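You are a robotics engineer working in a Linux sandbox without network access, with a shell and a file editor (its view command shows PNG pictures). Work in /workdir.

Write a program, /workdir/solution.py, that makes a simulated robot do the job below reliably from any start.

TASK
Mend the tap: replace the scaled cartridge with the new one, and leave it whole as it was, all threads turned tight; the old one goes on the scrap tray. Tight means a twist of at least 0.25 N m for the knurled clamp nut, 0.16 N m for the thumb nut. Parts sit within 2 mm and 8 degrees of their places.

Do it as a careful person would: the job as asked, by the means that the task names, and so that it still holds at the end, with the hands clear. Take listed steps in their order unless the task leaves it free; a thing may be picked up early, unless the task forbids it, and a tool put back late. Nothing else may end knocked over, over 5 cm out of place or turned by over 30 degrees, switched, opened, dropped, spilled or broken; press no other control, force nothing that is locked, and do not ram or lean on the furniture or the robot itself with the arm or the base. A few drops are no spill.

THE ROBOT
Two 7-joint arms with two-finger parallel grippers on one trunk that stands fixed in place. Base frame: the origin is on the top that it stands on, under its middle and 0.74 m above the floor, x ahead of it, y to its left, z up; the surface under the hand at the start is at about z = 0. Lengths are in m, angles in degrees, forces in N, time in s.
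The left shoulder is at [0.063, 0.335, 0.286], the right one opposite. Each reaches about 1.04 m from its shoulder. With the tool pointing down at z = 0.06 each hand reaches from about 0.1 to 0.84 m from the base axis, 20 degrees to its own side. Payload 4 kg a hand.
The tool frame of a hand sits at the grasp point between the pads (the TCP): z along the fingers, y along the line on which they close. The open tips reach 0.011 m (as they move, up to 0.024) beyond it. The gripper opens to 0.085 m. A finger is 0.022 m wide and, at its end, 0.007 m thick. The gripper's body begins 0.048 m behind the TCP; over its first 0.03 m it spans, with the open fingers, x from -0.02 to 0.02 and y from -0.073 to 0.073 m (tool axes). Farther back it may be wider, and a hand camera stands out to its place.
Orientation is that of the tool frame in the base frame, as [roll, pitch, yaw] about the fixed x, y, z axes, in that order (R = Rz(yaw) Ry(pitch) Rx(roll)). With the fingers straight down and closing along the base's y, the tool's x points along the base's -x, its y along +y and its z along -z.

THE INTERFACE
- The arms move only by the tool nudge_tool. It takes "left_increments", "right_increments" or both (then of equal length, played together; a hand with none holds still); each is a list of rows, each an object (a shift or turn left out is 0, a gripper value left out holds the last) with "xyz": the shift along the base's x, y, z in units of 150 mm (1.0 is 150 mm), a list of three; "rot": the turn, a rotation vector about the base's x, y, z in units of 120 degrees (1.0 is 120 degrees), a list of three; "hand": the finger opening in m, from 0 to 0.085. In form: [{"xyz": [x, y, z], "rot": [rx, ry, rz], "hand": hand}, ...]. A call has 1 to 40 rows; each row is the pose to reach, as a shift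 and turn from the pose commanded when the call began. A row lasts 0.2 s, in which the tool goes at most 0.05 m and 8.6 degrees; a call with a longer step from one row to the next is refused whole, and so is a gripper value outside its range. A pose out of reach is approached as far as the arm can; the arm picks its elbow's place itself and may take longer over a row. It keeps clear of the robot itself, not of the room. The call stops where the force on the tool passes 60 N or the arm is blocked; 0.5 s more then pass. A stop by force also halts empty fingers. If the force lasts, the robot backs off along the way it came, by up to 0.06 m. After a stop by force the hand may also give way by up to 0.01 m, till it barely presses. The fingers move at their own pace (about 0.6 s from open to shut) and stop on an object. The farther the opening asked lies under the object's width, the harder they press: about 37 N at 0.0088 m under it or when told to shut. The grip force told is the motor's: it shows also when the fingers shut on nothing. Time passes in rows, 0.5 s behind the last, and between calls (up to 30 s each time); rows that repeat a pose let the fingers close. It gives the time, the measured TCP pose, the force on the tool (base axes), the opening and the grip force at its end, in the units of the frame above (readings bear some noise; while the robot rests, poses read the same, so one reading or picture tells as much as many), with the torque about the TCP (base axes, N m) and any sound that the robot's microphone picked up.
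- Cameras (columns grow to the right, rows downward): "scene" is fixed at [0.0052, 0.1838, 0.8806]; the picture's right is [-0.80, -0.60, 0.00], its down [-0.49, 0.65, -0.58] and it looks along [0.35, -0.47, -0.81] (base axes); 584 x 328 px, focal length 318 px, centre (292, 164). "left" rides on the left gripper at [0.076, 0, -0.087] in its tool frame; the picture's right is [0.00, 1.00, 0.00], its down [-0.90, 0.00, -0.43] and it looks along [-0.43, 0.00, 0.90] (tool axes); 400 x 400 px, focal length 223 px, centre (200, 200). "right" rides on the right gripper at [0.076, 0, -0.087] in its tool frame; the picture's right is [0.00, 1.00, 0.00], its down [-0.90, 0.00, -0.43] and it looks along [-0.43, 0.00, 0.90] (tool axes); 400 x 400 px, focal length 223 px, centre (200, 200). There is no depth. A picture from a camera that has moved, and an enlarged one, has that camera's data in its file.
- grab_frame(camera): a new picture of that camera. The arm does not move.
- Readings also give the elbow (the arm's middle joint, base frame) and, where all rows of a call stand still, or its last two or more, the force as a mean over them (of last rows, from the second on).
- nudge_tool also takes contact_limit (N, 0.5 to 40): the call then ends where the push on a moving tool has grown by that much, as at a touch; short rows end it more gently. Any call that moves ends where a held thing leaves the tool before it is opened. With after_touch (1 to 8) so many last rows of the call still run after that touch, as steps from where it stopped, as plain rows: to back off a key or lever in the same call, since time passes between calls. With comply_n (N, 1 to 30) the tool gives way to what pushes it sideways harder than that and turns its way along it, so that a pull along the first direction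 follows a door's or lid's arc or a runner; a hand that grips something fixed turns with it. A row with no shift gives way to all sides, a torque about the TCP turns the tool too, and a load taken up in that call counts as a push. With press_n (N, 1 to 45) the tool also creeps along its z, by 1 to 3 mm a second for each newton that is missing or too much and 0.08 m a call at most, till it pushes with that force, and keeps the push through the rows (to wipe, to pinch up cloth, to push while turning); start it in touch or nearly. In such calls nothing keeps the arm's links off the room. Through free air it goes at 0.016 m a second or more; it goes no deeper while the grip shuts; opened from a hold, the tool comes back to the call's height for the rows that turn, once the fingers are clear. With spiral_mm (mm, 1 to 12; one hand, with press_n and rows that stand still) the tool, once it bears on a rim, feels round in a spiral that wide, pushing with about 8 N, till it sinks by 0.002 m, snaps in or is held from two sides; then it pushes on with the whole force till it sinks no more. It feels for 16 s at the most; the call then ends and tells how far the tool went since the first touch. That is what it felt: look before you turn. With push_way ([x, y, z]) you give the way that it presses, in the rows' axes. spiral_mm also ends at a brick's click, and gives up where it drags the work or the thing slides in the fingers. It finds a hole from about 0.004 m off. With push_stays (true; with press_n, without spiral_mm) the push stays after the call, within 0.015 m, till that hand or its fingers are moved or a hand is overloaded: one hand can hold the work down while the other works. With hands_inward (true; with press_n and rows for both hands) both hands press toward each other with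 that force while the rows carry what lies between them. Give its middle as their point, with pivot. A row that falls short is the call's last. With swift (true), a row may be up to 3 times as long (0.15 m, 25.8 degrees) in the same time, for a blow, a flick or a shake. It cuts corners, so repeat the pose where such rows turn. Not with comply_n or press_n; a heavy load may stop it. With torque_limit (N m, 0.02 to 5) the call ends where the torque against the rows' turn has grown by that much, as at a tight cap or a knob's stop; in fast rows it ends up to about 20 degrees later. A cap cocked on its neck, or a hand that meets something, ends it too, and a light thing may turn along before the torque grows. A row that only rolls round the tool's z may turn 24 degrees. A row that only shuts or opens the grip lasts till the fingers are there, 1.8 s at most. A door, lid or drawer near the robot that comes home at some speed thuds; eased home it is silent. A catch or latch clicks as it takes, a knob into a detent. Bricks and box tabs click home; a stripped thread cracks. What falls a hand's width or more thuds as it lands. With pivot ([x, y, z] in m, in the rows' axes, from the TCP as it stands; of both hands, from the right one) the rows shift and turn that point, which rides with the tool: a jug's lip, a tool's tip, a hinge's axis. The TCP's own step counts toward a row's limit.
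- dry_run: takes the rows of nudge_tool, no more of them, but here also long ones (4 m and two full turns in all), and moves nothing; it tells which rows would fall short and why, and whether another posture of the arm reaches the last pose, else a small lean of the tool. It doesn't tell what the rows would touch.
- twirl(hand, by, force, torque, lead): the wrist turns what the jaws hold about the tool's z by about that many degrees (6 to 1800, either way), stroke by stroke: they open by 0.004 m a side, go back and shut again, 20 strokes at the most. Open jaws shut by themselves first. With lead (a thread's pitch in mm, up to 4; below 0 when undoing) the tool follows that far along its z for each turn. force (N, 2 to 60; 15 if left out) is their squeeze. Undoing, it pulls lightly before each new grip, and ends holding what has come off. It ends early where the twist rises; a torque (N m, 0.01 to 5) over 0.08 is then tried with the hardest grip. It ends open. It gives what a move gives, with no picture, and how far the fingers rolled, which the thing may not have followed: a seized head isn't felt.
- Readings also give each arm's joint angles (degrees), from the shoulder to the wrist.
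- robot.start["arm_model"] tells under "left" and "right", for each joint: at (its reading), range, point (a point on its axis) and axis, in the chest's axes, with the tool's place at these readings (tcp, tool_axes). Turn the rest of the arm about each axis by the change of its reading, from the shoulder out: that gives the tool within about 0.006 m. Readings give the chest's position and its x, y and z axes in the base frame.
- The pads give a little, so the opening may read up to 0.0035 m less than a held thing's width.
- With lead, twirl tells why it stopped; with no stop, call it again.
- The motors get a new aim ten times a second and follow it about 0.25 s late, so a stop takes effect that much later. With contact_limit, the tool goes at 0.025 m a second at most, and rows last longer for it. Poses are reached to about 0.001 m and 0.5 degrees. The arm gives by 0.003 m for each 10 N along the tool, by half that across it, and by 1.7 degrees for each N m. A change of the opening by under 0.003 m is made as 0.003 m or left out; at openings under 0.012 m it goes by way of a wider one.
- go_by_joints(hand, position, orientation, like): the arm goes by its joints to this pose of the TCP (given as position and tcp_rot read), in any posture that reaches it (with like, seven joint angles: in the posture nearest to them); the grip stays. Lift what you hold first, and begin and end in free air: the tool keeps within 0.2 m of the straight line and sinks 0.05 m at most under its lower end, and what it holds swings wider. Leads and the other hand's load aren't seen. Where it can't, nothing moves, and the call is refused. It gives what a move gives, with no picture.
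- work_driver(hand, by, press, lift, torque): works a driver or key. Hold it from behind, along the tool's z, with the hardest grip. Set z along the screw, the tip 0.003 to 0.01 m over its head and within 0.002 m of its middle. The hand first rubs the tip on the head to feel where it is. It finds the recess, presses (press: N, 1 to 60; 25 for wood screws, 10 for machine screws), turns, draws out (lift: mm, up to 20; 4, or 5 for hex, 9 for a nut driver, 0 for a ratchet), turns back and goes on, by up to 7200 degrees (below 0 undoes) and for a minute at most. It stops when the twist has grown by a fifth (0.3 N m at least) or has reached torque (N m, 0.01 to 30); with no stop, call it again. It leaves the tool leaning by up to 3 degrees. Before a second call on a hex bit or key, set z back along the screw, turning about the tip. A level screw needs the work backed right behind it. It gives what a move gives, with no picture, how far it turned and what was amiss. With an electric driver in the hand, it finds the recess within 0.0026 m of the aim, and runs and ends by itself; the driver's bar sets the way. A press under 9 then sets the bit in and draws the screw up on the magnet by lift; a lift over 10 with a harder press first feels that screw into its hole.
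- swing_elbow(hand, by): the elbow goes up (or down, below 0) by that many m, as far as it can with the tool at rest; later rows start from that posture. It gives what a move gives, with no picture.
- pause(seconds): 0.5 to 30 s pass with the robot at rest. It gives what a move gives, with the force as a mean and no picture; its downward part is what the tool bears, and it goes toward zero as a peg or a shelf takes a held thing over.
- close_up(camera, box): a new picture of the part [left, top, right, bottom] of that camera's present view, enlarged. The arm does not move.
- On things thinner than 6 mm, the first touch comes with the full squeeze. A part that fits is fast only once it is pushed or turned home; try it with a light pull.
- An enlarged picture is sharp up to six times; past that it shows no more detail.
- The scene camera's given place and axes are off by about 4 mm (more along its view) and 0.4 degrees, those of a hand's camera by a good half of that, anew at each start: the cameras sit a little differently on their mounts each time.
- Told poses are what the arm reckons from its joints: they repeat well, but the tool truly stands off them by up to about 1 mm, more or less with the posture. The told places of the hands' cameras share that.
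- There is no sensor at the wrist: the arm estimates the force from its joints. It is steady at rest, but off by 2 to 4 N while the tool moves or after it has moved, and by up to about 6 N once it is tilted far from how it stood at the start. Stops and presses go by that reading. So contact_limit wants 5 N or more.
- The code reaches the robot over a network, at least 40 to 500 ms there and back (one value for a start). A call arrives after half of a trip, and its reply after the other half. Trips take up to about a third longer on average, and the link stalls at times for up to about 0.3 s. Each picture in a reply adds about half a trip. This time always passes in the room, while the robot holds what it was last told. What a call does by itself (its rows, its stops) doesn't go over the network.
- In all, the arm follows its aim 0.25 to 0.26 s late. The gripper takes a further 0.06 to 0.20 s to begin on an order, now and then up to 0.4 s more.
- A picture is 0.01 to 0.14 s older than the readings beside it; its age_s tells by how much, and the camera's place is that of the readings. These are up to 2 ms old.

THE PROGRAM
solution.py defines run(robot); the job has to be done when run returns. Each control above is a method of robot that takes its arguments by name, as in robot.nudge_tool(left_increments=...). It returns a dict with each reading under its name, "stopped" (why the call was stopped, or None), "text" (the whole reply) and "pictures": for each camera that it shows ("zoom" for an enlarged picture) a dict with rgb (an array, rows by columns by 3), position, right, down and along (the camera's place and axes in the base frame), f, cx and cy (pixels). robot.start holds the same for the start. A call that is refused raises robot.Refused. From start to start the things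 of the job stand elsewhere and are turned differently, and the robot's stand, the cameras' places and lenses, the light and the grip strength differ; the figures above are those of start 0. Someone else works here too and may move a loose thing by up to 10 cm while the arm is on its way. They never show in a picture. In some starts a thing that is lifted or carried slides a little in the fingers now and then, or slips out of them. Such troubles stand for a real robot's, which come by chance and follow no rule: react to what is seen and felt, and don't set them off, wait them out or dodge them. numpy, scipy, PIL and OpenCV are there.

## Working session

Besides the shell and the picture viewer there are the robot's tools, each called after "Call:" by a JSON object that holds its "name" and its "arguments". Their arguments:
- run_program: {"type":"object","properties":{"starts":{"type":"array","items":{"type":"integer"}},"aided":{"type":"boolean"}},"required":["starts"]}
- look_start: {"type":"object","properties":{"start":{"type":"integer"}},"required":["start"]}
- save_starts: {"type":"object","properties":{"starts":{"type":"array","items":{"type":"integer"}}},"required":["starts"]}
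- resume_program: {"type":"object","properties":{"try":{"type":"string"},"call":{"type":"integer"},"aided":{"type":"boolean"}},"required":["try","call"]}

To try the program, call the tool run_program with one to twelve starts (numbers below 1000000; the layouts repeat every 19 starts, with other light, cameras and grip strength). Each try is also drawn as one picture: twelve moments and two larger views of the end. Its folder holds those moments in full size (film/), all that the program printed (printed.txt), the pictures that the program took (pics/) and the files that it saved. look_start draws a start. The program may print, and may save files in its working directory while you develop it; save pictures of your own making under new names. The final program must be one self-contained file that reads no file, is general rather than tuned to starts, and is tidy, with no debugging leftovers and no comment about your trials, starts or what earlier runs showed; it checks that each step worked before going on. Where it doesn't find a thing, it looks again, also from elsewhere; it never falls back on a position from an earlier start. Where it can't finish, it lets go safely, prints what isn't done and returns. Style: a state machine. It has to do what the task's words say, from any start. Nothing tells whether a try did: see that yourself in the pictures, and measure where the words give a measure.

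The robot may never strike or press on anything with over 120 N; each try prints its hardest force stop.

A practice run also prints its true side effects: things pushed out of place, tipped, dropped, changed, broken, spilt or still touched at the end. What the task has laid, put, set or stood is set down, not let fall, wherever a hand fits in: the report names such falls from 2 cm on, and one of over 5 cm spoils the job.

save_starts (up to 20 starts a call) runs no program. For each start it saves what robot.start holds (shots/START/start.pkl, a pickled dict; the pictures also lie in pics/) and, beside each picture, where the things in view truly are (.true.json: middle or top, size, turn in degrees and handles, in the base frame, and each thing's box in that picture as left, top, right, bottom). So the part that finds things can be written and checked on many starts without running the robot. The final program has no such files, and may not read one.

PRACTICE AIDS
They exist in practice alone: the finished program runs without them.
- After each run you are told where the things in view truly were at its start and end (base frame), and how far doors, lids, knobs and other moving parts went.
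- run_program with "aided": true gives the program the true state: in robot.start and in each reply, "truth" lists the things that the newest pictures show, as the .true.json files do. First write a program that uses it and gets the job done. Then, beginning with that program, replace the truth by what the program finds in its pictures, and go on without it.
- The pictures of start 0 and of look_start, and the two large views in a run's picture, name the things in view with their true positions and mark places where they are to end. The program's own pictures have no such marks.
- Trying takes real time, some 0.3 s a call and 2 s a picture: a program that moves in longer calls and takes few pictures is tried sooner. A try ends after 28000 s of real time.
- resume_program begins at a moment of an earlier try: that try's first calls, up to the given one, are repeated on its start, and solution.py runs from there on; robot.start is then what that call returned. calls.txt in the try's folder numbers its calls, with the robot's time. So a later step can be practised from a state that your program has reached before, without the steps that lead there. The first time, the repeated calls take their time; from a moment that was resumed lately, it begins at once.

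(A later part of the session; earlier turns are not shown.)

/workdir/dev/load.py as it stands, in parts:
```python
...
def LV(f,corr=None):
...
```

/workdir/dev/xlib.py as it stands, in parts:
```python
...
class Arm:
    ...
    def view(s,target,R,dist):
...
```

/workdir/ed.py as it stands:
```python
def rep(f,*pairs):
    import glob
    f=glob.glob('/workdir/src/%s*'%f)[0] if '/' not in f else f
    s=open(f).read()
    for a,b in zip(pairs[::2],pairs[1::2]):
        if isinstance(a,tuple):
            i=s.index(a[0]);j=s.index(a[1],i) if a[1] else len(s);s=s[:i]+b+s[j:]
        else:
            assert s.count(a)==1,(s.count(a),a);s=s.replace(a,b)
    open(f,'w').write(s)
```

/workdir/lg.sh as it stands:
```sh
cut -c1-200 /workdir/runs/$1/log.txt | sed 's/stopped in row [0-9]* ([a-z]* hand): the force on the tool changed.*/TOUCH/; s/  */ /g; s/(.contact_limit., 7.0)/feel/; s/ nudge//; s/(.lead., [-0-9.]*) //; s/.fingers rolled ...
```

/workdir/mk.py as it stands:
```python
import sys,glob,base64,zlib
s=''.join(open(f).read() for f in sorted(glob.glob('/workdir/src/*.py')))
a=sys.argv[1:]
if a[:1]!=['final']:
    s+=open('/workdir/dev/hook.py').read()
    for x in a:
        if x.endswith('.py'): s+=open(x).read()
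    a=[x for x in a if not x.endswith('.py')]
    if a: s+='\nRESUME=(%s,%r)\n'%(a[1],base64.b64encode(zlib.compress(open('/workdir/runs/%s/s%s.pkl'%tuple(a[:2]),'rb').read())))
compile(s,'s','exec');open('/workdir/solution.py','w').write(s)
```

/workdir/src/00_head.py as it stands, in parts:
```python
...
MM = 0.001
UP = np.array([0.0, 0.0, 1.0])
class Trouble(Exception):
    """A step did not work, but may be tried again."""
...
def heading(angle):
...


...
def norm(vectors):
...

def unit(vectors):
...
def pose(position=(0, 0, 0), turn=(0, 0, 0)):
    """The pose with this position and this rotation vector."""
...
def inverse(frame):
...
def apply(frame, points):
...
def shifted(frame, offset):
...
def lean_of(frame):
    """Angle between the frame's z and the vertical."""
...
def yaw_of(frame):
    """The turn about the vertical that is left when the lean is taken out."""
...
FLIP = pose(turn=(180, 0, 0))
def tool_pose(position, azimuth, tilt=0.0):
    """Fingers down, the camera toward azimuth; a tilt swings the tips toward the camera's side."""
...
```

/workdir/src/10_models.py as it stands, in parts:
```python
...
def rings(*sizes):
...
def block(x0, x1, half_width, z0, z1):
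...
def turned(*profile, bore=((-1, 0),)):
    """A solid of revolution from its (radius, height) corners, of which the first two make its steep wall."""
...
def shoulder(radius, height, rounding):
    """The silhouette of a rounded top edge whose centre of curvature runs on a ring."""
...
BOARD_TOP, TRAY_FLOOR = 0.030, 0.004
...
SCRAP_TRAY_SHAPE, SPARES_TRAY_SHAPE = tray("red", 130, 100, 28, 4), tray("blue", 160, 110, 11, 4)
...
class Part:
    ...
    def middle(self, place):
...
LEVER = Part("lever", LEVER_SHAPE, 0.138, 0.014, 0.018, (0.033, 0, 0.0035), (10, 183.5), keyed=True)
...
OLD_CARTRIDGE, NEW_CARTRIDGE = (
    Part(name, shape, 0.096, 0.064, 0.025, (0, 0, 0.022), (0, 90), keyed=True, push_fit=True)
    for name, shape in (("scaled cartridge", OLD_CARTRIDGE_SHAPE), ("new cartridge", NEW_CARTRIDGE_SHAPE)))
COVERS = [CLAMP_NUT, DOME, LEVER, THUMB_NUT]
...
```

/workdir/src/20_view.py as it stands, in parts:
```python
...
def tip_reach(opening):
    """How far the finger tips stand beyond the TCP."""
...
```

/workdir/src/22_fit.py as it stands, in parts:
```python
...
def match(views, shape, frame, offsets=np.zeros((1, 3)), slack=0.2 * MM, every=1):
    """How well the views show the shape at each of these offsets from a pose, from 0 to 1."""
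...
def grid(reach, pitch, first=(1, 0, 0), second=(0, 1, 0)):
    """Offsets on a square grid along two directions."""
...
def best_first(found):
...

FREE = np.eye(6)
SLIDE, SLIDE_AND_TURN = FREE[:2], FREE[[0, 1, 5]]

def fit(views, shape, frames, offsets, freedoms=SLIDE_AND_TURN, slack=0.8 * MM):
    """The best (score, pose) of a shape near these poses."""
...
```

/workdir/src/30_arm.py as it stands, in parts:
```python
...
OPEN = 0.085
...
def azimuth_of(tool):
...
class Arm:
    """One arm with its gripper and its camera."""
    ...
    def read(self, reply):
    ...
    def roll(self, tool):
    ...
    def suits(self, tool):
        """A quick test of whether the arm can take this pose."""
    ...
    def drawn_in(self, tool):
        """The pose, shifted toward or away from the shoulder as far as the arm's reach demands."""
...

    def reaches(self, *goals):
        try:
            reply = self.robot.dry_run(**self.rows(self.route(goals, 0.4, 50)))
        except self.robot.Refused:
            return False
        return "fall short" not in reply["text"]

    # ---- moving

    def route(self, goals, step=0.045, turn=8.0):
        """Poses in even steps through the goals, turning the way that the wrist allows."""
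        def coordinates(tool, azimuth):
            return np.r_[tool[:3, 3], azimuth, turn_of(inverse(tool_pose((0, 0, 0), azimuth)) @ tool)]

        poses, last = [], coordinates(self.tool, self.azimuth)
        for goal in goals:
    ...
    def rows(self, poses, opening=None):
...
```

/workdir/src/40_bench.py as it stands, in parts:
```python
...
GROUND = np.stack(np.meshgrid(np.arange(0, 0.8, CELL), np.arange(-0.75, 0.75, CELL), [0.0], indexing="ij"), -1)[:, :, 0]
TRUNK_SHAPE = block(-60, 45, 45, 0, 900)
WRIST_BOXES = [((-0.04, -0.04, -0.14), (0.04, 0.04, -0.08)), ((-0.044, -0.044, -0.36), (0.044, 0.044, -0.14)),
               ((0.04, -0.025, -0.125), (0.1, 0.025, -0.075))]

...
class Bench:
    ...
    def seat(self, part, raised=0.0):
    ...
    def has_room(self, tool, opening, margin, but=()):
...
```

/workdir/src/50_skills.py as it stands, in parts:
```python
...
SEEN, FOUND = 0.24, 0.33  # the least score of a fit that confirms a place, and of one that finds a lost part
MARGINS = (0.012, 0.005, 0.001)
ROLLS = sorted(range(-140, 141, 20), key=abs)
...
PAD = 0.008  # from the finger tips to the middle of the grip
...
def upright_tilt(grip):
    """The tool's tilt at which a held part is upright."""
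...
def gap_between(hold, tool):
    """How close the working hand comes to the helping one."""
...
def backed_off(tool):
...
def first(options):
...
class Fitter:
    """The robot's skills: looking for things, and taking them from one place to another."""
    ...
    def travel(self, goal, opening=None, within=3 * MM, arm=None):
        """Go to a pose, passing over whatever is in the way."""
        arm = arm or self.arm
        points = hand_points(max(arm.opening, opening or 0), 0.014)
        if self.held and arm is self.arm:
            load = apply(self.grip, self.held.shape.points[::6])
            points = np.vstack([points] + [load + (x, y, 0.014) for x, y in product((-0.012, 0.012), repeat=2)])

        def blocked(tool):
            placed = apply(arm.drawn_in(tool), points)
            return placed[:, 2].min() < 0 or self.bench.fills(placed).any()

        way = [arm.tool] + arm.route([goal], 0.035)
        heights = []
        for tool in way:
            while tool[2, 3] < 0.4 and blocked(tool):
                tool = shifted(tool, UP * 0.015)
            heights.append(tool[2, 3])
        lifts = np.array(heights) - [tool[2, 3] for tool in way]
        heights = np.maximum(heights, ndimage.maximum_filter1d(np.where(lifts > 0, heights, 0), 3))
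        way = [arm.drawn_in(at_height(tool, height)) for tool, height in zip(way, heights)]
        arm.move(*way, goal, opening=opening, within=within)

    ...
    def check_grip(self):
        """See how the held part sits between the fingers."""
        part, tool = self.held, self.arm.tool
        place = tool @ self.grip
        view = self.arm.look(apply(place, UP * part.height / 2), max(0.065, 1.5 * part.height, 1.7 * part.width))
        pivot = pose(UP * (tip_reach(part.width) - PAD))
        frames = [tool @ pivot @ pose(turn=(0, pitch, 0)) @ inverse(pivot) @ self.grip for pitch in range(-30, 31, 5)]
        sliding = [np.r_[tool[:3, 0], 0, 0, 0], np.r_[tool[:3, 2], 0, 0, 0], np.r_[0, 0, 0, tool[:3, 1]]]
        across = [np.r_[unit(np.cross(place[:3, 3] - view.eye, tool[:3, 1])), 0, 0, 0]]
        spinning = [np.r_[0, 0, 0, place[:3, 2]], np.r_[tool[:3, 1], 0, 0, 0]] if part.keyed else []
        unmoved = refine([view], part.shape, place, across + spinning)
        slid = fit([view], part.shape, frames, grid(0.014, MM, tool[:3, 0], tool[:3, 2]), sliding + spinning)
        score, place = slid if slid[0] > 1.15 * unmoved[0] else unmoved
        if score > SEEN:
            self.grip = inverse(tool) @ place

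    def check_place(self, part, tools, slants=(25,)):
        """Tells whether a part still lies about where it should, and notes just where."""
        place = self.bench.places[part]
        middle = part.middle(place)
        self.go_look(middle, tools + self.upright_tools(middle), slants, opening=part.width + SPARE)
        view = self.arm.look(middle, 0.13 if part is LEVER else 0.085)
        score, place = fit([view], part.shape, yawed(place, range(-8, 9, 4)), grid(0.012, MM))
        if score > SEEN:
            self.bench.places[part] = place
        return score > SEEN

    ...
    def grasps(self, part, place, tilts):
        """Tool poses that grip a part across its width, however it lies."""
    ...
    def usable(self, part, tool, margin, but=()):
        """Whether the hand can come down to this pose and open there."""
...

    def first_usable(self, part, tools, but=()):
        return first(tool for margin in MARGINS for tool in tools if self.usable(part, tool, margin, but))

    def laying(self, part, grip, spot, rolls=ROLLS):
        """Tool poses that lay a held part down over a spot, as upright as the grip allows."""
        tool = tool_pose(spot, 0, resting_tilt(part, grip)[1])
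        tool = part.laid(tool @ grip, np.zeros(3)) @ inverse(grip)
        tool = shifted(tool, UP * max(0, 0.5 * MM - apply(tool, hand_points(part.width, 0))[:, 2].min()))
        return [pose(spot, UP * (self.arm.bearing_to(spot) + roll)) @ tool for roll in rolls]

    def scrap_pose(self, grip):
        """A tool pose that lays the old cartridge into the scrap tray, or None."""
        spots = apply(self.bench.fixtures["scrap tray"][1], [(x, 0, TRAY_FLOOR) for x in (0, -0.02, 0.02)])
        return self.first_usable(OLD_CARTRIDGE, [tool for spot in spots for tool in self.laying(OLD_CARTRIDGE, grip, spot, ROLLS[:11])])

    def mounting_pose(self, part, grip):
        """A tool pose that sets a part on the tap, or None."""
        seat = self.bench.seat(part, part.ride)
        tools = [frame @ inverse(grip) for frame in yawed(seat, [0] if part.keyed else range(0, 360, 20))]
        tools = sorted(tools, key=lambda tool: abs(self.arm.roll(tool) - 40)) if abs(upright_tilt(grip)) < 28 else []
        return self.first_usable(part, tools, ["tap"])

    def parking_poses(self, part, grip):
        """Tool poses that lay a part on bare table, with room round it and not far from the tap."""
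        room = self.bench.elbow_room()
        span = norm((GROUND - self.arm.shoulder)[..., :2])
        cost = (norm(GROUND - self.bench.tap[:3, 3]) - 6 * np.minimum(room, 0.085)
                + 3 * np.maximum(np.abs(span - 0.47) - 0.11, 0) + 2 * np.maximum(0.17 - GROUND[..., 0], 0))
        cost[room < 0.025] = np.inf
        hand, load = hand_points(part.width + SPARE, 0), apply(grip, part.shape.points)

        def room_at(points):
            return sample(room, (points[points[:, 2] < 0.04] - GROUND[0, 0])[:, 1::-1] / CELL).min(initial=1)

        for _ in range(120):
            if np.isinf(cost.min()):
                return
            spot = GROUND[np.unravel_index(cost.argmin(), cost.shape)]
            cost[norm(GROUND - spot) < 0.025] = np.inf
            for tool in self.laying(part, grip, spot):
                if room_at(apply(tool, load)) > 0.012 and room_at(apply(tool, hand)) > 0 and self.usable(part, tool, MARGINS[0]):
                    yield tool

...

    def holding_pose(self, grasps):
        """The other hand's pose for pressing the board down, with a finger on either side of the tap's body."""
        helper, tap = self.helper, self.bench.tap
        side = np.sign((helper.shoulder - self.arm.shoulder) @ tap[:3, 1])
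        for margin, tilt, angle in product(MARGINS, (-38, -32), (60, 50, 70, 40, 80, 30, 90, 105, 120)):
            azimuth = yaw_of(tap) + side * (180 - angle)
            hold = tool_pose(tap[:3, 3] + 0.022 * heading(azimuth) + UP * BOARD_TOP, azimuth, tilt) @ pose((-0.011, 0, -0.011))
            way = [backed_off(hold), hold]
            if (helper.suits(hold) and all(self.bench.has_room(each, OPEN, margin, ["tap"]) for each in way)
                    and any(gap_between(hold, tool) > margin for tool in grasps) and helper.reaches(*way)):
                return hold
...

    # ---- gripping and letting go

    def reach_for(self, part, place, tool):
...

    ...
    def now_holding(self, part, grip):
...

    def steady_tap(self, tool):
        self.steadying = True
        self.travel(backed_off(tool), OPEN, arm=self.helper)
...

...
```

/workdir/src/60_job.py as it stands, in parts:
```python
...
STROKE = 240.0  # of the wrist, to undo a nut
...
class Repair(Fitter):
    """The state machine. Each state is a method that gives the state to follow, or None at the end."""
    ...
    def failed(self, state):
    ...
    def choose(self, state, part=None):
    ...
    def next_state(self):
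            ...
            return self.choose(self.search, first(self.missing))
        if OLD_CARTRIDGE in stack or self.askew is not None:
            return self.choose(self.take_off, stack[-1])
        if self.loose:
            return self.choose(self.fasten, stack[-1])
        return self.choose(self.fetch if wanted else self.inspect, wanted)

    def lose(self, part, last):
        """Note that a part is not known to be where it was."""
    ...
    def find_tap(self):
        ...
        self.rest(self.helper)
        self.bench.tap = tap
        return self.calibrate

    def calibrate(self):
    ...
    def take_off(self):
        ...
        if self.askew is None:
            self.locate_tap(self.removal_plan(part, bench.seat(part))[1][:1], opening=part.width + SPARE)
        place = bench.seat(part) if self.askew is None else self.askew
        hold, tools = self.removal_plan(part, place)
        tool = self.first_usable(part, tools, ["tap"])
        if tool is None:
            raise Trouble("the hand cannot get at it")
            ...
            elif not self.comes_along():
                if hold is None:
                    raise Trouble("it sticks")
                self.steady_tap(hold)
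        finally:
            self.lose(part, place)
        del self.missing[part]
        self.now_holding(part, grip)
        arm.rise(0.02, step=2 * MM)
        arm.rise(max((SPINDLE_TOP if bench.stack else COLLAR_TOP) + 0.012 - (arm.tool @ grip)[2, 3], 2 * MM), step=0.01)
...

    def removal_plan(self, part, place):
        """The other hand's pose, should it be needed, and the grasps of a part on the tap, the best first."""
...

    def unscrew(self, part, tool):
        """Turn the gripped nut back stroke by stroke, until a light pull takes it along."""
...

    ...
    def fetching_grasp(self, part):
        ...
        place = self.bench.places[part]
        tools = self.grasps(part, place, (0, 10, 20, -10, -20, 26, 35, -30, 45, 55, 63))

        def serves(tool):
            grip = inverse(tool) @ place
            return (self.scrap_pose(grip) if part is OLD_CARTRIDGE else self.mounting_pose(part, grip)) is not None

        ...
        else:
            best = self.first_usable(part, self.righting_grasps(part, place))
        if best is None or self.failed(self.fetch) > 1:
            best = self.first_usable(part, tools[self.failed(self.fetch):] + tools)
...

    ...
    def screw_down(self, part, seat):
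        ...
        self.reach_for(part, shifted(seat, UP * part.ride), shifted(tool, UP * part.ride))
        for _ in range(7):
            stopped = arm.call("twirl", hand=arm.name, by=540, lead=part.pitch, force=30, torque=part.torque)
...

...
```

View /workdir/v/a.png

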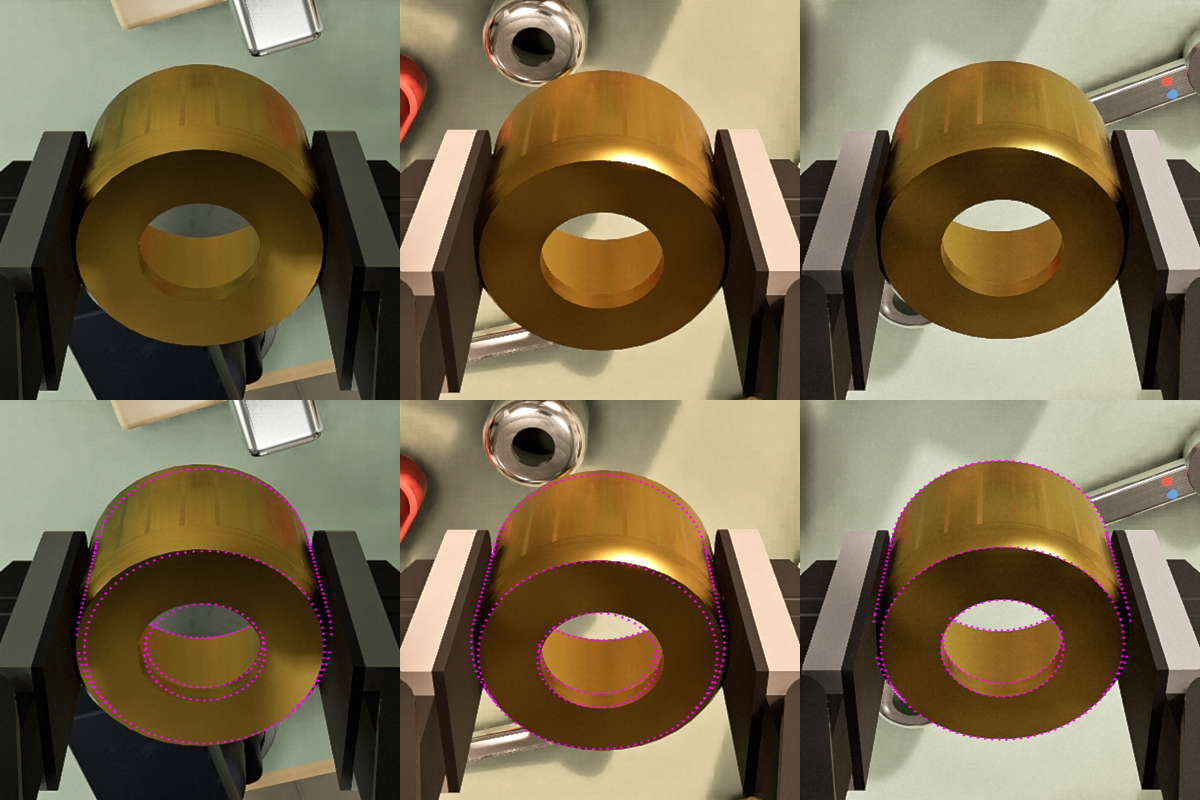

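```bash
cd /workdir && cat > /tmp/e.py <<'E'
import sys;sys.path.insert(0,'/workdir')
from ed import rep
rep('50',('        pivot = pose(UP * (tip_reach(part.width) - PAD))\n','    def check_place'),
'''        forward, sideways, along = tool[:3, :3].T
        across = unit(np.cross(part.middle(place) - view.eye, sideways))
        settling = shifts(sideways) + (turns(place[:3, 2]) if part.keyed else [])
        unmoved = fit([view], part.shape, [place], grid(1.5 * MM, 0.5 * MM, across, sideways), shifts(across) + settling, 0.4 * MM)
        pivot = tool @ pose(UP * (tip_reach(part.width) - PAD))
        frames = [pivot @ pose(turn=(0, pitch, 0)) @ inverse(pivot) @ unmoved[1] for pitch in range(-30, 31, 5)]
        slid = fit([view], part.shape, frames, grid(0.014, MM, forward, along), shifts(forward, along) + turns(sideways) + settling)
        score, place = slid if slid[0] > 1.15 * unmoved[0] else unmoved
        if score > SEEN:
            self.grip = inverse(tool) @ place

''')
rep('22','''FREE = np.eye(6)
''','''def shifts(*directions):
    return [np.r_[direction, 0, 0, 0] for direction in directions]


def turns(*axes):
    return [np.r_[0, 0, 0, axis] for axis in axes]


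FREE = np.eye(6)
''')
E
python /tmp/e.py; cat > dev/g1.py <<'E'
exec(open('/workdir/dev/load.py').read())
import re,types
from collections import defaultdict
from multiprocessing import Pool
P={p.name:p for p in COVERS+[OLD_CARTRIDGE,NEW_CARTRIDGE]};C=[]
for f in sorted(glob.glob('/workdir/runs/%s/log.txt'%sys.argv[1])):
    run=f.split('/')[-2]
    for l in open(f):
        if l.startswith('=='): w=l.split();st=(w[3],' '.join(w[4:]))
        m=re.match(r'\s+check_grip fit p\[(\d+)',l)
        if m: n=m[1]
        m=re.match(r'\s+grip \[([^\]]+)\] pitch (\S+) spin (\S+)',l)
        if m and not(run.endswith('t11') and int(n)>42): C.append((run+'/p'+n,st,shifted(pose(turn=(0,-float(m[2]),0))@FLIP@pose(turn=UP*float(m[3])),np.array(m[1].split(),float)*MM)))
_fit=fit
def one(c):
    v=LV(c[0]);R=[]
    globals()['fit']=lambda *a,**k:(R.append(_fit(*a,**k)),R[-1])[1]
    s=types.SimpleNamespace(held=P[c[1][1]],grip=c[2],arm=types.SimpleNamespace(tool=v.tool,look=lambda *a:v))
    Fitter.check_grip(s)
    return [np.r_[sc,((inverse(v.tool)@T)-c[2])[:3,3]/MM,upright_tilt(inverse(v.tool)@T)-upright_tilt(c[2])] for sc,T in R]
D=defaultdict(list)
for c,r in zip(C,Pool(8).map(one,C)):
    D[c[1]].append(r)
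    if r[-1][0]>1.15*r[0][0]: print(c[0],c[1],r[0].round(2),r[-1].round(2))
for k,x in sorted(D.items()):
    x=np.array(x);print(k,len(x),'\n   un',x[:,0].mean(0).round(2),x[:,0].std(0).round(2),'min',x[:,0,0].min().round(2),' sl',np.median(x[:,-1],0).round(2),x[:,-1].std(0).round(2))
E
nproc; python dev/g1.py '026*'
```

```text
2
026_start1/p20 ('put_down', 'thumb nut') [ 0.39 -0.95 -0.49 -0.64  0.  ] [ 0.45 -1.53 -0.38  0.73 -1.03]
026_start1/p24 ('put_down', 'lever') [ 0.41 -0.22 -0.84 -0.15  0.  ] [ 0.62 -0.14 -0.83 -0.38 -2.96]
026_start10/p25 ('put_down', 'lever') [ 0.45  0.84 -0.03  0.55  0.  ] [ 0.61  0.73 -0.01  0.55 -2.05]
026_start11/p22 ('put_down', 'thumb nut') [ 0.46 -1.17  0.33 -0.81 -0.  ] [ 0.54 -2.08  0.33  0.97 -0.55]
026_start11/p26 ('put_down', 'lever') [ 0.48  0.96 -0.07  0.65  0.  ] [ 0.63  1.2  -0.06  0.07 -2.33]
026_start11/p38 ('put_down', 'scaled cartridge') [ 0.35 -0.01  0.4  -0.01  0.  ] [ 0.42  1.44  0.41  1.94 -3.34]
026_start12/p25 ('put_down', 'lever') [ 0.43  0.65 -0.21  0.44  0.  ] [ 0.64  0.62 -0.17  0.16 -2.76]
026_start12/p33 ('put_down', 'clamp nut') [ 0.51  1.06 -0.79  0.8   0.  ] [ 0.69  0.4  -0.67  2.05 -0.22]
026_start13/p25 ('put_down', 'lever') [ 0.46 -0.31  0.23 -0.21  0.  ] [ 0.65 -0.17  0.21 -0.74 -2.66]
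026_start13/p33 ('put_down', 'clamp nut') [ 0.57 -0.59 -0.12 -0.44 -0.  ] [ 0.67 -1.14 -0.17  0.43 -0.23]
026_start13/p50 ('set_on', 'clamp nut') [ 0.5  -1.3  -0.52 -0.97  0.  ] [ 0.71 -0.4  -0.59 -2.14  0.32]
026_start13/p62 ('set_on', 'lever') [ 0.46 -0.05 -0.39 -0.03  0.  ] [ 0.68  0.41 -0.11 -1.74  0.29]
026_start2/p25 ('put_down', 'lever') [ 0.45 -0.23  0.32 -0.15  0.  ] [ 0.69 -0.47  0.34  0.02 -2.91]
026_start2/p50 ('set_on', 'clamp nut') [ 0.58 -0.46 -0.06 -0.34  0.  ] [ 0.68  0.32 -0.   -1.16 -0.28]
026_start3/p20 ('put_down', 'thumb nut') [0.4  0.28 0.41 0.21 0.  ] [ 0.47 -0.86  0.37  1.65  0.4 ]
026_start3/p24 ('put_down', 'lever') [0.48 0.85 0.45 0.6  0.  ] [ 0.68  0.91  0.47  0.2  -2.68]
026_start3/p38 ('put_down', 'scaled cartridge') [ 0.35  0.89  0.72  0.7  -0.  ] [ 0.41 -0.13  0.6   2.09  0.04]
026_start3/p63 ('set_on', 'clamp nut') [ 0.51 -0.11  0.51 -0.08  0.  ] [ 0.69 -0.81  0.5  -0.06  2.16]
026_start3/p83 ('set_on', 'thumb nut') [0.43 0.79 0.54 0.58 0.  ] [ 0.5  -0.24  0.41  2.18  0.11]
026_start4/p24 ('put_down', 'lever') [ 0.48  0.87  0.34  0.6  -0.  ] [ 0.7   0.76  0.37  0.49 -2.7 ]
026_start4/p36 ('put_down', 'scaled cartridge') [0.4  0.37 0.04 0.28 0.  ] [ 0.47 -1.32  0.02  1.78  0.86]
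026_start4/p61 ('set_on', 'lever') [ 0.44  1.73 -0.34  1.22  0.  ] [ 0.67  0.06 -0.25  3.99  3.24]
026_start4/p67 ('set_on', 'thumb nut') [0.42 0.49 0.24 0.36 0.  ] [ 0.53 -0.57  0.23  2.14 -0.11]
026_start5/p25 ('put_down', 'lever') [0.48 0.53 0.15 0.34 0.  ] [ 0.63  0.64  0.29 -0.09 -2.47]
026_start5/p50 ('set_on', 'clamp nut') [ 0.54 -0.95  0.18 -0.67 -0.  ] [ 0.7  -0.21  0.15 -1.7   0.11]
026_start5/p56 ('set_on', 'dome cover') [ 0.42 -0.16  0.24 -0.11  0.  ] [ 0.54  0.62  0.51 -1.44  0.28]
026_start7/p24 ('put_down', 'lever') [ 0.43  0.69  0.07  0.46 -0.  ] [ 0.62  0.85  0.07 -0.01 -2.7 ]
026_start7/p36 ('put_down', 'scaled cartridge') [0.34 0.39 0.08 0.28 0.  ] [ 0.43 -1.36 -0.04  1.59  1.28]
026_start8/p21 ('put_down', 'thumb nut') [ 0.43  0.12 -0.16  0.09  0.  ] [ 0.56 -1.02 -0.22  2.    0.21]
026_start8/p25 ('put_down', 'lever') [0.49 0.66 0.1  0.45 0.  ] [ 0.62  1.02  0.15  0.03 -1.9 ]
026_start8/p29 ('put_down', 'dome cover') [ 0.42  0.12 -0.1   0.09  0.  ] [ 0.51 -0.4  -0.14  0.54  0.55]
026_start9/p25 ('put_down', 'lever') [ 0.43  0.33 -0.57  0.22  0.  ] [ 0.61  0.43 -0.7  -0.21 -2.72]
('put_down', 'clamp nut') 12 
   un [ 0.61  0.08 -0.13  0.06 -0.  ] [0.04 0.66 0.48 0.48 0.  ] min 0.51  sl [ 0.66 -0.22 -0.02  0.45  0.38] [0.03 0.59 0.47 0.7  0.36]
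('put_down', 'dome cover') 12 
   un [ 0.51  0.19 -0.15  0.14  0.  ] [0.05 0.18 0.35 0.14 0.  ] min 0.39  sl [ 0.55  0.03 -0.09  0.26  0.4 ] [0.04 0.3  0.36 0.48 0.23]
('put_down', 'lever') 12 
   un [ 0.46  0.47 -0.    0.32  0.  ] [0.02 0.45 0.36 0.3  0.  ] min 0.41  sl [ 0.63  0.69  0.11  0.03 -2.69] [0.03 0.5  0.39 0.34 0.31]
('put_down', 'scaled cartridge') 18 
   un [ 0.42 -0.05  0.09 -0.03 -0.  ] [0.04 0.39 0.45 0.29 0.  ] min 0.34  sl [ 0.45 -0.33  0.09  0.38  0.31] [0.03 0.74 0.45 1.07 1.12]
('put_down', 'thumb nut') 12 
   un [ 0.45 -0.08 -0.03 -0.05  0.  ] [0.04 0.63 0.37 0.44 0.  ] min 0.39  sl [ 0.52 -0.76 -0.03  0.96 -0.16] [0.04 0.62 0.36 0.5  0.44]
('set_on', 'clamp nut') 10 
   un [ 0.61 -0.36 -0.12 -0.27  0.  ] [0.07 0.58 0.51 0.43 0.  ] min 0.5  sl [ 0.69 -0.15  0.01 -0.4   0.14] [0.02 0.55 0.51 0.85 0.65]
('set_on', 'dome cover') 8 
   un [ 0.52 -0.14 -0.02 -0.1  -0.  ] [0.04 0.41 0.39 0.3  0.  ] min 0.42  sl [ 0.56 -0.17 -0.03 -0.07  0.28] [0.02 0.39 0.41 0.77 0.11]
('set_on', 'lever') 8 
   un [ 0.58  0.01 -0.18  0.02 -0.  ] [0.08 0.71 0.38 0.49 0.  ] min 0.44  sl [ 0.66 -0.3  -0.15  0.06  0.38] [0.02 0.29 0.37 1.69 1.  ]
('set_on', 'new cartridge') 8 
   un [ 0.51  0.08 -0.08  0.06 -0.  ] [0.04 0.37 0.43 0.28 0.  ] min 0.44  sl [ 0.52 -0.22 -0.14  0.56 -0.02] [0.03 0.44 0.43 1.05 0.32]
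('set_on', 'thumb nut') 8 
   un [0.47 0.06 0.   0.05 0.  ] [0.04 0.47 0.35 0.34 0.  ] min 0.42  sl [ 0.51 -0.36  0.07  1.04 -0.22] [0.02 0.18 0.33 1.08 0.21]
```

```bash
cd /workdir && cat > /tmp/e.py <<'E'
import sys;sys.path.insert(0,'/workdir')
from ed import rep
rep('50','score, place = slid if slid[0] > 1.15 * unmoved[0] else unmoved','score, place = best_first([unmoved, slid])[0]')
rep('10','turned((12.2, 0), (12.4, 10.6), (10.5, 14.2)) + rings((12.2, 0), (10.5, 14.2), (2.7, 0))','turned((12.1, 0), (12.25, 10.5), (10.4, 14.1)) + rings((12.1, 0), (10.4, 14.1), (2.7, 0))',
 'shoulder(12.3, 10.6, 0.1)','shoulder(12.15, 10.5, 0.1)')
E
python /tmp/e.py; python dev/g1.py '026*' | grep -A1 "^(.*thumb"; sh lg.sh 026_start4 | grep -A22 'fetch lever' | grep -v dry | cut -c1-140
```

```text
('put_down', 'thumb nut') 12 
   un [ 0.5  -0.04 -0.03 -0.02  0.  ] [0.04 0.6  0.37 0.42 0.  ] min 0.43  sl [ 0.52 -0.14 -0.03 -0.   -0.07] [0.04 0.62 0.36 0.51 0.45]
--
('set_on', 'thumb nut') 8 
   un [ 0.48  0.11 -0.02  0.08  0.  ] [0.04 0.5  0.33 0.36 0.  ] min 0.38  sl [ 0.51  0.28  0.07  0.03 -0.14] [0.02 0.18 0.33 1.09 0.21]
== #395 t831 fetch lever
 check_place fit p[58] 0.61 [425.7 131.7 3.3] y-127.5 l9.8 0.3s
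 #406 r feel [404.5 104.7 25.9] F [-0.8 -0.9 1.3] M0.17 w33.5 
 #407 r [404.5 104.7 25.9] F [-1. -1.2 1.8] M0.15 w19.2 
== #408 t847 set_on lever
 check_tap hunt p[59] 0.51 [257.7 210. -0.4] y179.6 l0.0 0.1s
 check_tap fit p[60] 0.40 [257.8 209.4 -0.4] y179.6 l0.0 0.8s
 check_grip fit p[61] 0.67 [235.2 208.3 215.6] y-179.8 l3.2 0.3s
 grip [34.35 0. 22.54] pitch -9.9 spin 180.0 -> [34.4 -0.26 26.53] pitch -6.7 spin 179.9 None
 #420 r feel [226.2 209.5 167.6] F [-1.2 -2.3 4.8] M0.10 w18.7 
== #422 t866 fasten lever
 measure fit p[62, 63] 0.61 [258. 209. 137.8] y-179.5 l2.3 1.4s
== #428 t874 fetch thumb nut
 check_place fit p[64] 0.57 [344.4 44.3 0. ] y-76.6 l0.0 0.1s
 #437 r feel [344.2 44.8 26.3] F [ 0. -0.9 0.3] M0.11 w39.5 
 #438 r [344.2 44.7 26.4] F [ 0.3 -1.3 0.4] M0.15 w24.0 
== #439 t889 set_on thumb nut
 check_tap hunt p[65] 0.63 [257.8 210.7 -0.4] y-179.8 l0.0 0.2s
 check_tap fit p[66] 0.54 [257.3 209.1 -0.4] y-179.8 l0.0 0.7s
 check_grip fit p[67] 0.45 [281. 143.7 208.2] y-20.2 l0.2 0.1s
 grip [-0.22 0. 26.4 ] pitch 0.0 spin -129.7 -> [ 0.33 0. 26.78] pitch 0.0 spin -129.7 None
 #451 r feel [257.7 209.5 181.4] F [-1.6 0.1 2.6] M0.10 w24.0 TOUCH
== #453 t905 fasten thumb nut
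```

```bash
cd /workdir && cat > /tmp/e.py <<'E'
import sys;sys.path.insert(0,'/workdir')
from ed import rep
rep('30',('    def reaches(self, *goals):','    # ---- moving'),
'''    def clear_way(self, *goals):
        """A way through these poses that the arm can go: straight, or else out in front first. None if there is none."""
        out = np.array([0.38, (self.tool[1, 3] + goals[0][1, 3]) / 2, 0.3])
        detour = [self.drawn_in(shifted(tool, out - tool[:3, 3])) for tool in (self.tool, goals[0])]
        for way in ([*goals], [*detour, *goals]):
            with suppress(self.robot.Refused):
                if "fall short" not in self.robot.dry_run(**self.rows(self.route(way, 0.4, 50)))["text"]:
                    return way
        return None

    def reaches(self, *goals):
        return self.clear_way(*goals) is not None

''')
rep('40','TRUNK_SHAPE = block(-60, 45, 45, 0, 900)\n',
 'TRUNK_SHAPE = block(-60, 45, 45, 0, 900)\nRESTING_ARM_SHAPE = turned((55, 0), (55, 180), (75, 240), (75, 400))\n')
rep('50','        way = [arm.tool] + arm.route([goal], 0.035)\n','        way = [arm.tool] + arm.route(arm.clear_way(goal) or [goal], 0.035)\n',
('    def first_usable','    def laying'),
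'''    def first_usable(self, part, tools, but=(), margins=MARGINS):
        return first(tool for margin in margins for tool in tools if self.usable(part, tool, margin, but))

''',
('    def scrap_pose','    def mounting_pose'),
'''    def scrap_pose(self, grip, ample=False):
        """A tool pose that lays the old cartridge into the scrap tray, with ample room or at all, or None."""
        offsets = np.zeros((1, 3)) if ample else np.array(sorted(grid(0.02, 0.02) * (1, 0.6, 0), key=norm))
        spots = apply(self.bench.fixtures["scrap tray"][1], offsets + UP * TRAY_FLOOR)
        tools = [tool for spot in spots for tool in self.laying(OLD_CARTRIDGE, grip, spot, ROLLS[:11])]
        return self.first_usable(OLD_CARTRIDGE, tools, margins=MARGINS[:1] if ample else MARGINS)

''',
'''        cost[room < 0.025] = np.inf
''','''        cost[self.in_helpers_way(GROUND)] += 1
        cost[room < 0.025] = np.inf
''',
('    def holding_pose','    # ---- gripping'),
'''    def in_helpers_way(self, points):
        """Which points lie near the tap, on the side from which the other hand comes."""
        offsets = (points - self.bench.tap[:3, 3]) * (1, 1, 0)
        return (offsets @ self.bench.tap[:3, 1] * self.helpers_side() > 0.01) & (norm(offsets) < 0.25)

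    def helpers_side(self):
        return np.sign((self.helper.shoulder - self.arm.shoulder) @ self.bench.tap[:3, 1])

    def holding_poses(self, grasps):
        """The other hand's poses for pressing the board down, with a finger on either side of the tap's body."""
        tap = self.bench.tap
        for margin, tilt, angle in product(MARGINS, (-38, -32), (60, 50, 70, 40, 80, 30, 90, 105, 120)):
            azimuth = yaw_of(tap) + self.helpers_side() * (180 - angle)
            hold = tool_pose(tap[:3, 3] + 0.022 * heading(azimuth) + UP * BOARD_TOP, azimuth, tilt) @ pose((-0.011, 0, -0.011))
            if (self.helper.suits(hold) and all(self.bench.has_room(each, OPEN, margin, ["tap"]) for each in (hold, backed_off(hold)))
                    and any(gap_between(hold, tool) > margin for tool in grasps)):
                yield hold

''',
'''    def steady_tap(self, tool):
''','''    def steady_tap(self):
        """Press the tap's board down with the other hand."""
        tool = first(hold for hold in self.holding_poses([self.arm.tool]) if self.helper.reaches(backed_off(hold), hold))
        if tool is None:
            raise Trouble("the other hand cannot get at the board")
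''')
rep('60','''        self.bench.tap = tap
        return self.calibrate
''','''        self.bench.fixtures["other arm"] = RESTING_ARM_SHAPE, pose(self.helper.shoulder * (1, 1, 0))
        self.bench.tap = tap
        return self.calibrate
''',
'self.removal_plan(part, bench.seat(part))[1][:1]','self.removal_grasps(part, bench.seat(part))[:1]',
'''        hold, tools = self.removal_plan(part, place)
        tool = self.first_usable(part, tools, ["tap"])
''','''        tool = self.first_usable(part, self.removal_grasps(part, place), ["tap"])
''',
'''                if hold is None:
                    raise Trouble("it sticks")
                self.steady_tap(hold)
        finally:
            self.lose(part, place)
        del self.missing[part]
        self.now_holding(part, grip)
''','''                self.steady_tap()
        except self.troubles:
            self.lose(part, place)
            raise
        self.askew, self.loose = None, False
        self.now_holding(part, grip)
''',
('    def removal_plan','    def unscrew'),
'''    def removal_grasps(self, part, place):
        """The grasps of a part on the tap, the best first."""
        if part is LEVER:
            return self.grasps(part, place, (-10, 0, 10, -20, 20))
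        tools = self.grasps(part, place, [0])
        if part.pitch:
            return sorted(tools, key=lambda tool: abs(self.arm.roll(tool) + STROKE / 2))
        holds = list(islice(self.holding_poses(tools), self.failed(self.take_off) + 1))
        if not holds:
            return tools
        gap = partial(gap_between, holds[-1])
        tools.sort(key=gap, reverse=True)
        if part is OLD_CARTRIDGE and not self.failed(self.take_off):
            for tilt in (0, 10, 20):
                tool = max(self.grasps(part, place, [tilt]), key=gap, default=None)
                if tool is not None and gap(tool) > MARGINS[0] and self.serves(part, inverse(tool) @ place):
                    return [tool] + tools
        return tools

    def serves(self, part, grip):
        """Whether a part that is gripped like this can be brought to its goal."""
        return (self.scrap_pose(grip, ample=True) if part is OLD_CARTRIDGE else self.mounting_pose(part, grip)) is not None

''',
('''        tools = self.grasps(part, place, (0, 10, 20, -10, -20, 26''','''        else:
            best = self.first_usable(part, self.righting'''),
'''        tools = self.grasps(part, place, (0, 10, 20, -10, -20, 26, 35, -30, 45, 55, 63))
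        if lean_of(place) < 45:
            best = first(tool for margin in MARGINS for tool in tools
                         if self.serves(part, inverse(tool) @ place) and self.usable(part, tool, margin))
''',
'''        if OLD_CARTRIDGE in stack or self.askew is not None:
''','''        if OLD_CARTRIDGE in stack or self.askew is not None:
            stray = first(part for part in COVERS if part in bench.places and self.in_helpers_way(bench.places[part][:3, 3]))
            if stray and self.failures["take_off", stack[-1]] > self.visits["fetch", stray]:
                return self.choose(self.fetch, stray)
''',
'for _ in range(7):','for _ in range(6):')
E
python /tmp/e.py && python mk.py && python - <<'E'
import json,glob
for s in range(19):
    d={}
    for f in glob.glob(f'/workdir/shots/{s}/**/*.true.json',recursive=True):
        x=json.load(open(f))
        for t in (x if isinstance(x,list) else x.get('things',[])): d[t['name']]=t
    print(s,*['%s %s y%s'%(k[:6],t.get('centre',[0,0])[:2],t.get('yaw')) for k,t in sorted(d.items()) if k in('thumb nut','scrap tray','new cartridge')])
E
```

```text
0 new ca [0.266, 0.008] y-88.0 scrap  [0.248, -0.362] y-21.0 thumb  [0.308, -0.14] y-90.0
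1 new ca [0.171, 0.06] y-93.0 scrap  [0.185, -0.251] y84.0 thumb  [0.208, -0.09] y-90.0
2 new ca [0.419, 0.3] y-136.0 scrap  [0.161, 0.115] y-86.0 thumb  [0.331, 0.178] y-135.0
3 new ca [0.241, 0.363] y-87.0 scrap  [0.164, -0.004] y171.0 thumb  [0.258, 0.21] y-90.0
4 new ca [0.237, 0.369] y-90.0 scrap  [0.182, 0.01] y-161.0 thumb  [0.258, 0.21] y-90.0
5 new ca [0.218, 0.07] y-90.0 scrap  [0.257, -0.253] y-152.0 thumb  [0.258, -0.09] y-90.0
6 new ca [0.244, -0.027] y-96.0 scrap  [0.213, -0.444] y9.0 thumb  [0.258, -0.19] y-90.0
7 new ca [0.232, 0.368] y-98.0 scrap  [0.187, -0.004] y171.0 thumb  [0.258, 0.21] y-90.0
8 new ca [0.183, 0.017] y-92.0 scrap  [0.193, -0.36] y72.0 thumb  [0.208, -0.14] y-90.0
9 new ca [0.247, 0.058] y-87.0 scrap  [0.199, -0.277] y126.0 thumb  [0.258, -0.09] y-90.0
10 new ca [0.221, 0.058] y-89.0 scrap  [0.261, -0.284] y-87.0 thumb  [0.258, -0.09] y-90.0
11 new ca [0.218, -0.03] y-90.0 scrap  [0.201, -0.442] y-39.0 thumb  [0.258, -0.19] y-90.0
12 new ca [0.188, 0.022] y-83.0 scrap  [0.208, -0.353] y126.0 thumb  [0.208, -0.14] y-90.0
13 new ca [0.224, 0.074] y-85.0 scrap  [0.266, -0.301] y65.0 thumb  [0.258, -0.09] y-90.0
14 scrap  [0.206, -0.341] y83.0
15 new ca [0.236, 0.069] y-98.0 scrap  [0.218, -0.333] y40.0 thumb  [0.258, -0.09] y-90.0
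16 new ca [0.173, -0.038] y-97.0 scrap  [0.204, -0.371] y161.0 thumb  [0.208, -0.19] y-90.0
17 new ca [0.183, 0.069] y-82.0 scrap  [0.202, -0.311] y-81.0 thumb  [0.208, -0.09] y-90.0
18 new ca [0.271, 0.014] y-99.0 scrap  [0.214, -0.397] y178.0 thumb  [0.308, -0.14] y-90.0
```

```bash
cd /workdir && cat > dev/plan.py <<'E'
exec(open('/workdir/dev/load.py').read())
import types
Arm.reaches=lambda *a:True
for s in range(19):
    d={}
    for f in glob.glob(f'/workdir/shots/{s}/**/*.true.json',recursive=True):
        x=json.load(open(f))
        for t in (x if isinstance(x,list) else x.get('things',[])): d[t['name']]=t
    if 'thumb nut' not in d: continue
    j=Repair(types.SimpleNamespace(start=pickle.load(open(f'/workdir/shots/{s}/start.pkl','rb')),Refused=KeyError))
    P=lambda t,y:pose(np.r_[t['centre'][:2],0],UP*(t['yaw']+y))
    tap=j.bench.tap=P(d['thumb nut'],-90);j.arm,j.helper=sorted((j.arm,j.helper),key=lambda arm: abs(norm(tap[:2,3]-arm.shoulder[:2])-0.53))
    j.bench.fixtures['other arm']=RESTING_ARM_SHAPE,pose(j.helper.shoulder*(1,1,0));j.bench.fixtures['scrap tray']=SCRAP_TRAY_SHAPE,P(d['scrap tray'],0)
    j.bench.stack=[OLD_CARTRIDGE];j.part=OLD_CARTRIDGE;pl=j.bench.seat(j.part);o=[]
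    for tilt in (0,10,20,26,35):
        g=inverse(j.grasps(j.part,pl,[tilt])[0])@pl
        o.append('/'.join('-' if t is None else '%.0f'%j.arm.roll(t) for t in (j.scrap_pose(g,True),j.scrap_pose(g))))
    t=j.removal_grasps(j.part,pl)[0];H=list(j.holding_poses([t]))
    print(s,o,'tilt %.0f roll %.0f'%(180-lean_of(t),j.arm.roll(t)),len(H),[round(azimuth_of(h)) for h in H[:3]])
E
python dev/plan.py
```

```text
0 ['-/-', '-22/-22', '-24/-24', '-25/-25', '-27/-27'] tilt 10 roll 22 25 [-60, -50, -40]
1 ['100/100', '-/0', '-/-110', '-94/-94', '-98/-98'] tilt 0 roll -140 15 [-50, -40, -30]
2 ['-40/-40', '-66/-66', '-94/-94', '-98/-98', '-103/-103'] tilt 0 roll 140 32 [15, 5, 25]
3 ['0/0', '0/0', '-/55', '-/84', '-/93'] tilt 0 roll 140 19 [50, 40, 30]
4 ['20/20', '24/24', '54/54', '60/60', '91/91'] tilt 0 roll 140 19 [50, 40, 30]
5 ['0/0', '0/0', '0/0', '0/0', '0/0'] tilt 0 roll -140 17 [-40, -30, -30]
6 ['-/-', '-/-', '0/0', '0/0', '0/0'] tilt 20 roll 25 24 [-60, -50, -70]
7 ['0/0', '0/0', '-/55', '-/84', '-/92'] tilt 0 roll 140 19 [50, 40, 30]
8 ['-/0', '-/-43', '-/-47', '-/-25', '-/-27'] tilt 0 roll -140 15 [-50, -40, -30]
9 ['20/20', '-/0', '-70/-70', '-50/-50', '-54/-54'] tilt 0 roll -140 17 [-40, -30, -30]
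10 ['40/40', '65/65', '-90/-90', '-93/-93', '-97/-97'] tilt 0 roll -140 18 [-40, -30, -30]
11 ['-/-', '-/-', '-/-23', '-24/-24', '-26/-26'] tilt 0 roll -140 19 [-50, -40, -30]
12 ['-/60', '-43/-43', '-68/-68', '-49/-49', '-52/-52'] tilt 10 roll 22 11 [-50, -40, -30]
13 ['20/20', '22/22', '47/47', '25/25', '27/27'] tilt 0 roll -140 16 [-40, -30, -30]
15 ['0/0', '0/0', '-/0', '0/0', '0/0'] tilt 0 roll -140 17 [-40, -30, -30]
16 ['-/-', '-22/-22', '-24/-24', '-49/-49', '-27/-27'] tilt 10 roll 22 12 [-50, -40, -30]
17 ['80/80', '-/0', '-90/-90', '-72/-72', '-76/-76'] tilt 0 roll -140 15 [-50, -40, -30]
18 ['-/-', '0/0', '0/0', '-25/-25', '-26/-26'] tilt 10 roll 22 25 [-60, -50, -40]
```

```bash
cd /workdir && cat > /tmp/e.py <<'E'
import sys;sys.path.insert(0,'/workdir')
from ed import rep
rep('50','offsets = np.zeros((1, 3)) if ample else np.array(sorted(grid(0.02, 0.02) * (1, 0.6, 0), key=norm))',
'offsets = np.array(sorted(grid(1, 1) * (1, 0.65, 0), key=norm)) * (0.014 if ample else 0.024)')
rep('60','''        tools = self.grasps(part, place, (0, 10, 20, -10, -20, 26, 35, -30, 45, 55, 63))
''','''        tilts = np.roll((0, 10, 20, 26, 35, -10, -20, -30, 45, 55, 63), 1 - self.visits["fetch", part] if part is OLD_CARTRIDGE else 0)
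        tools = self.grasps(part, place, tilts)
''')
E
python /tmp/e.py && python mk.py && python dev/plan.py | cut -c1-90 | sed -n '1p;7p;9p;12p;13p;16p'
```

```text
0 ['-/-20', '-22/-22', '-24/-24', '-25/-25', '-27/-27'] tilt 10 roll 22 25 [-60, -50, -40]
6 ['-/-', '-/-', '0/0', '0/0', '0/0'] tilt 20 roll 25 24 [-60, -50, -70]
8 ['-/0', '-/-43', '-/-47', '-/-25', '-/-27'] tilt 0 roll -140 15 [-50, -40, -30]
11 ['-/-', '-/-', '-/-23', '-24/-24', '-26/-26'] tilt 0 roll -140 19 [-50, -40, -30]
12 ['-/60', '-43/-43', '-68/-68', '-49/-49', '-52/-52'] tilt 10 roll 22 11 [-50, -40, -30]
16 ['-/-', '-22/-22', '-24/-24', '-49/-49', '-27/-27'] tilt 10 roll 22 12 [-50, -40, -30]
```

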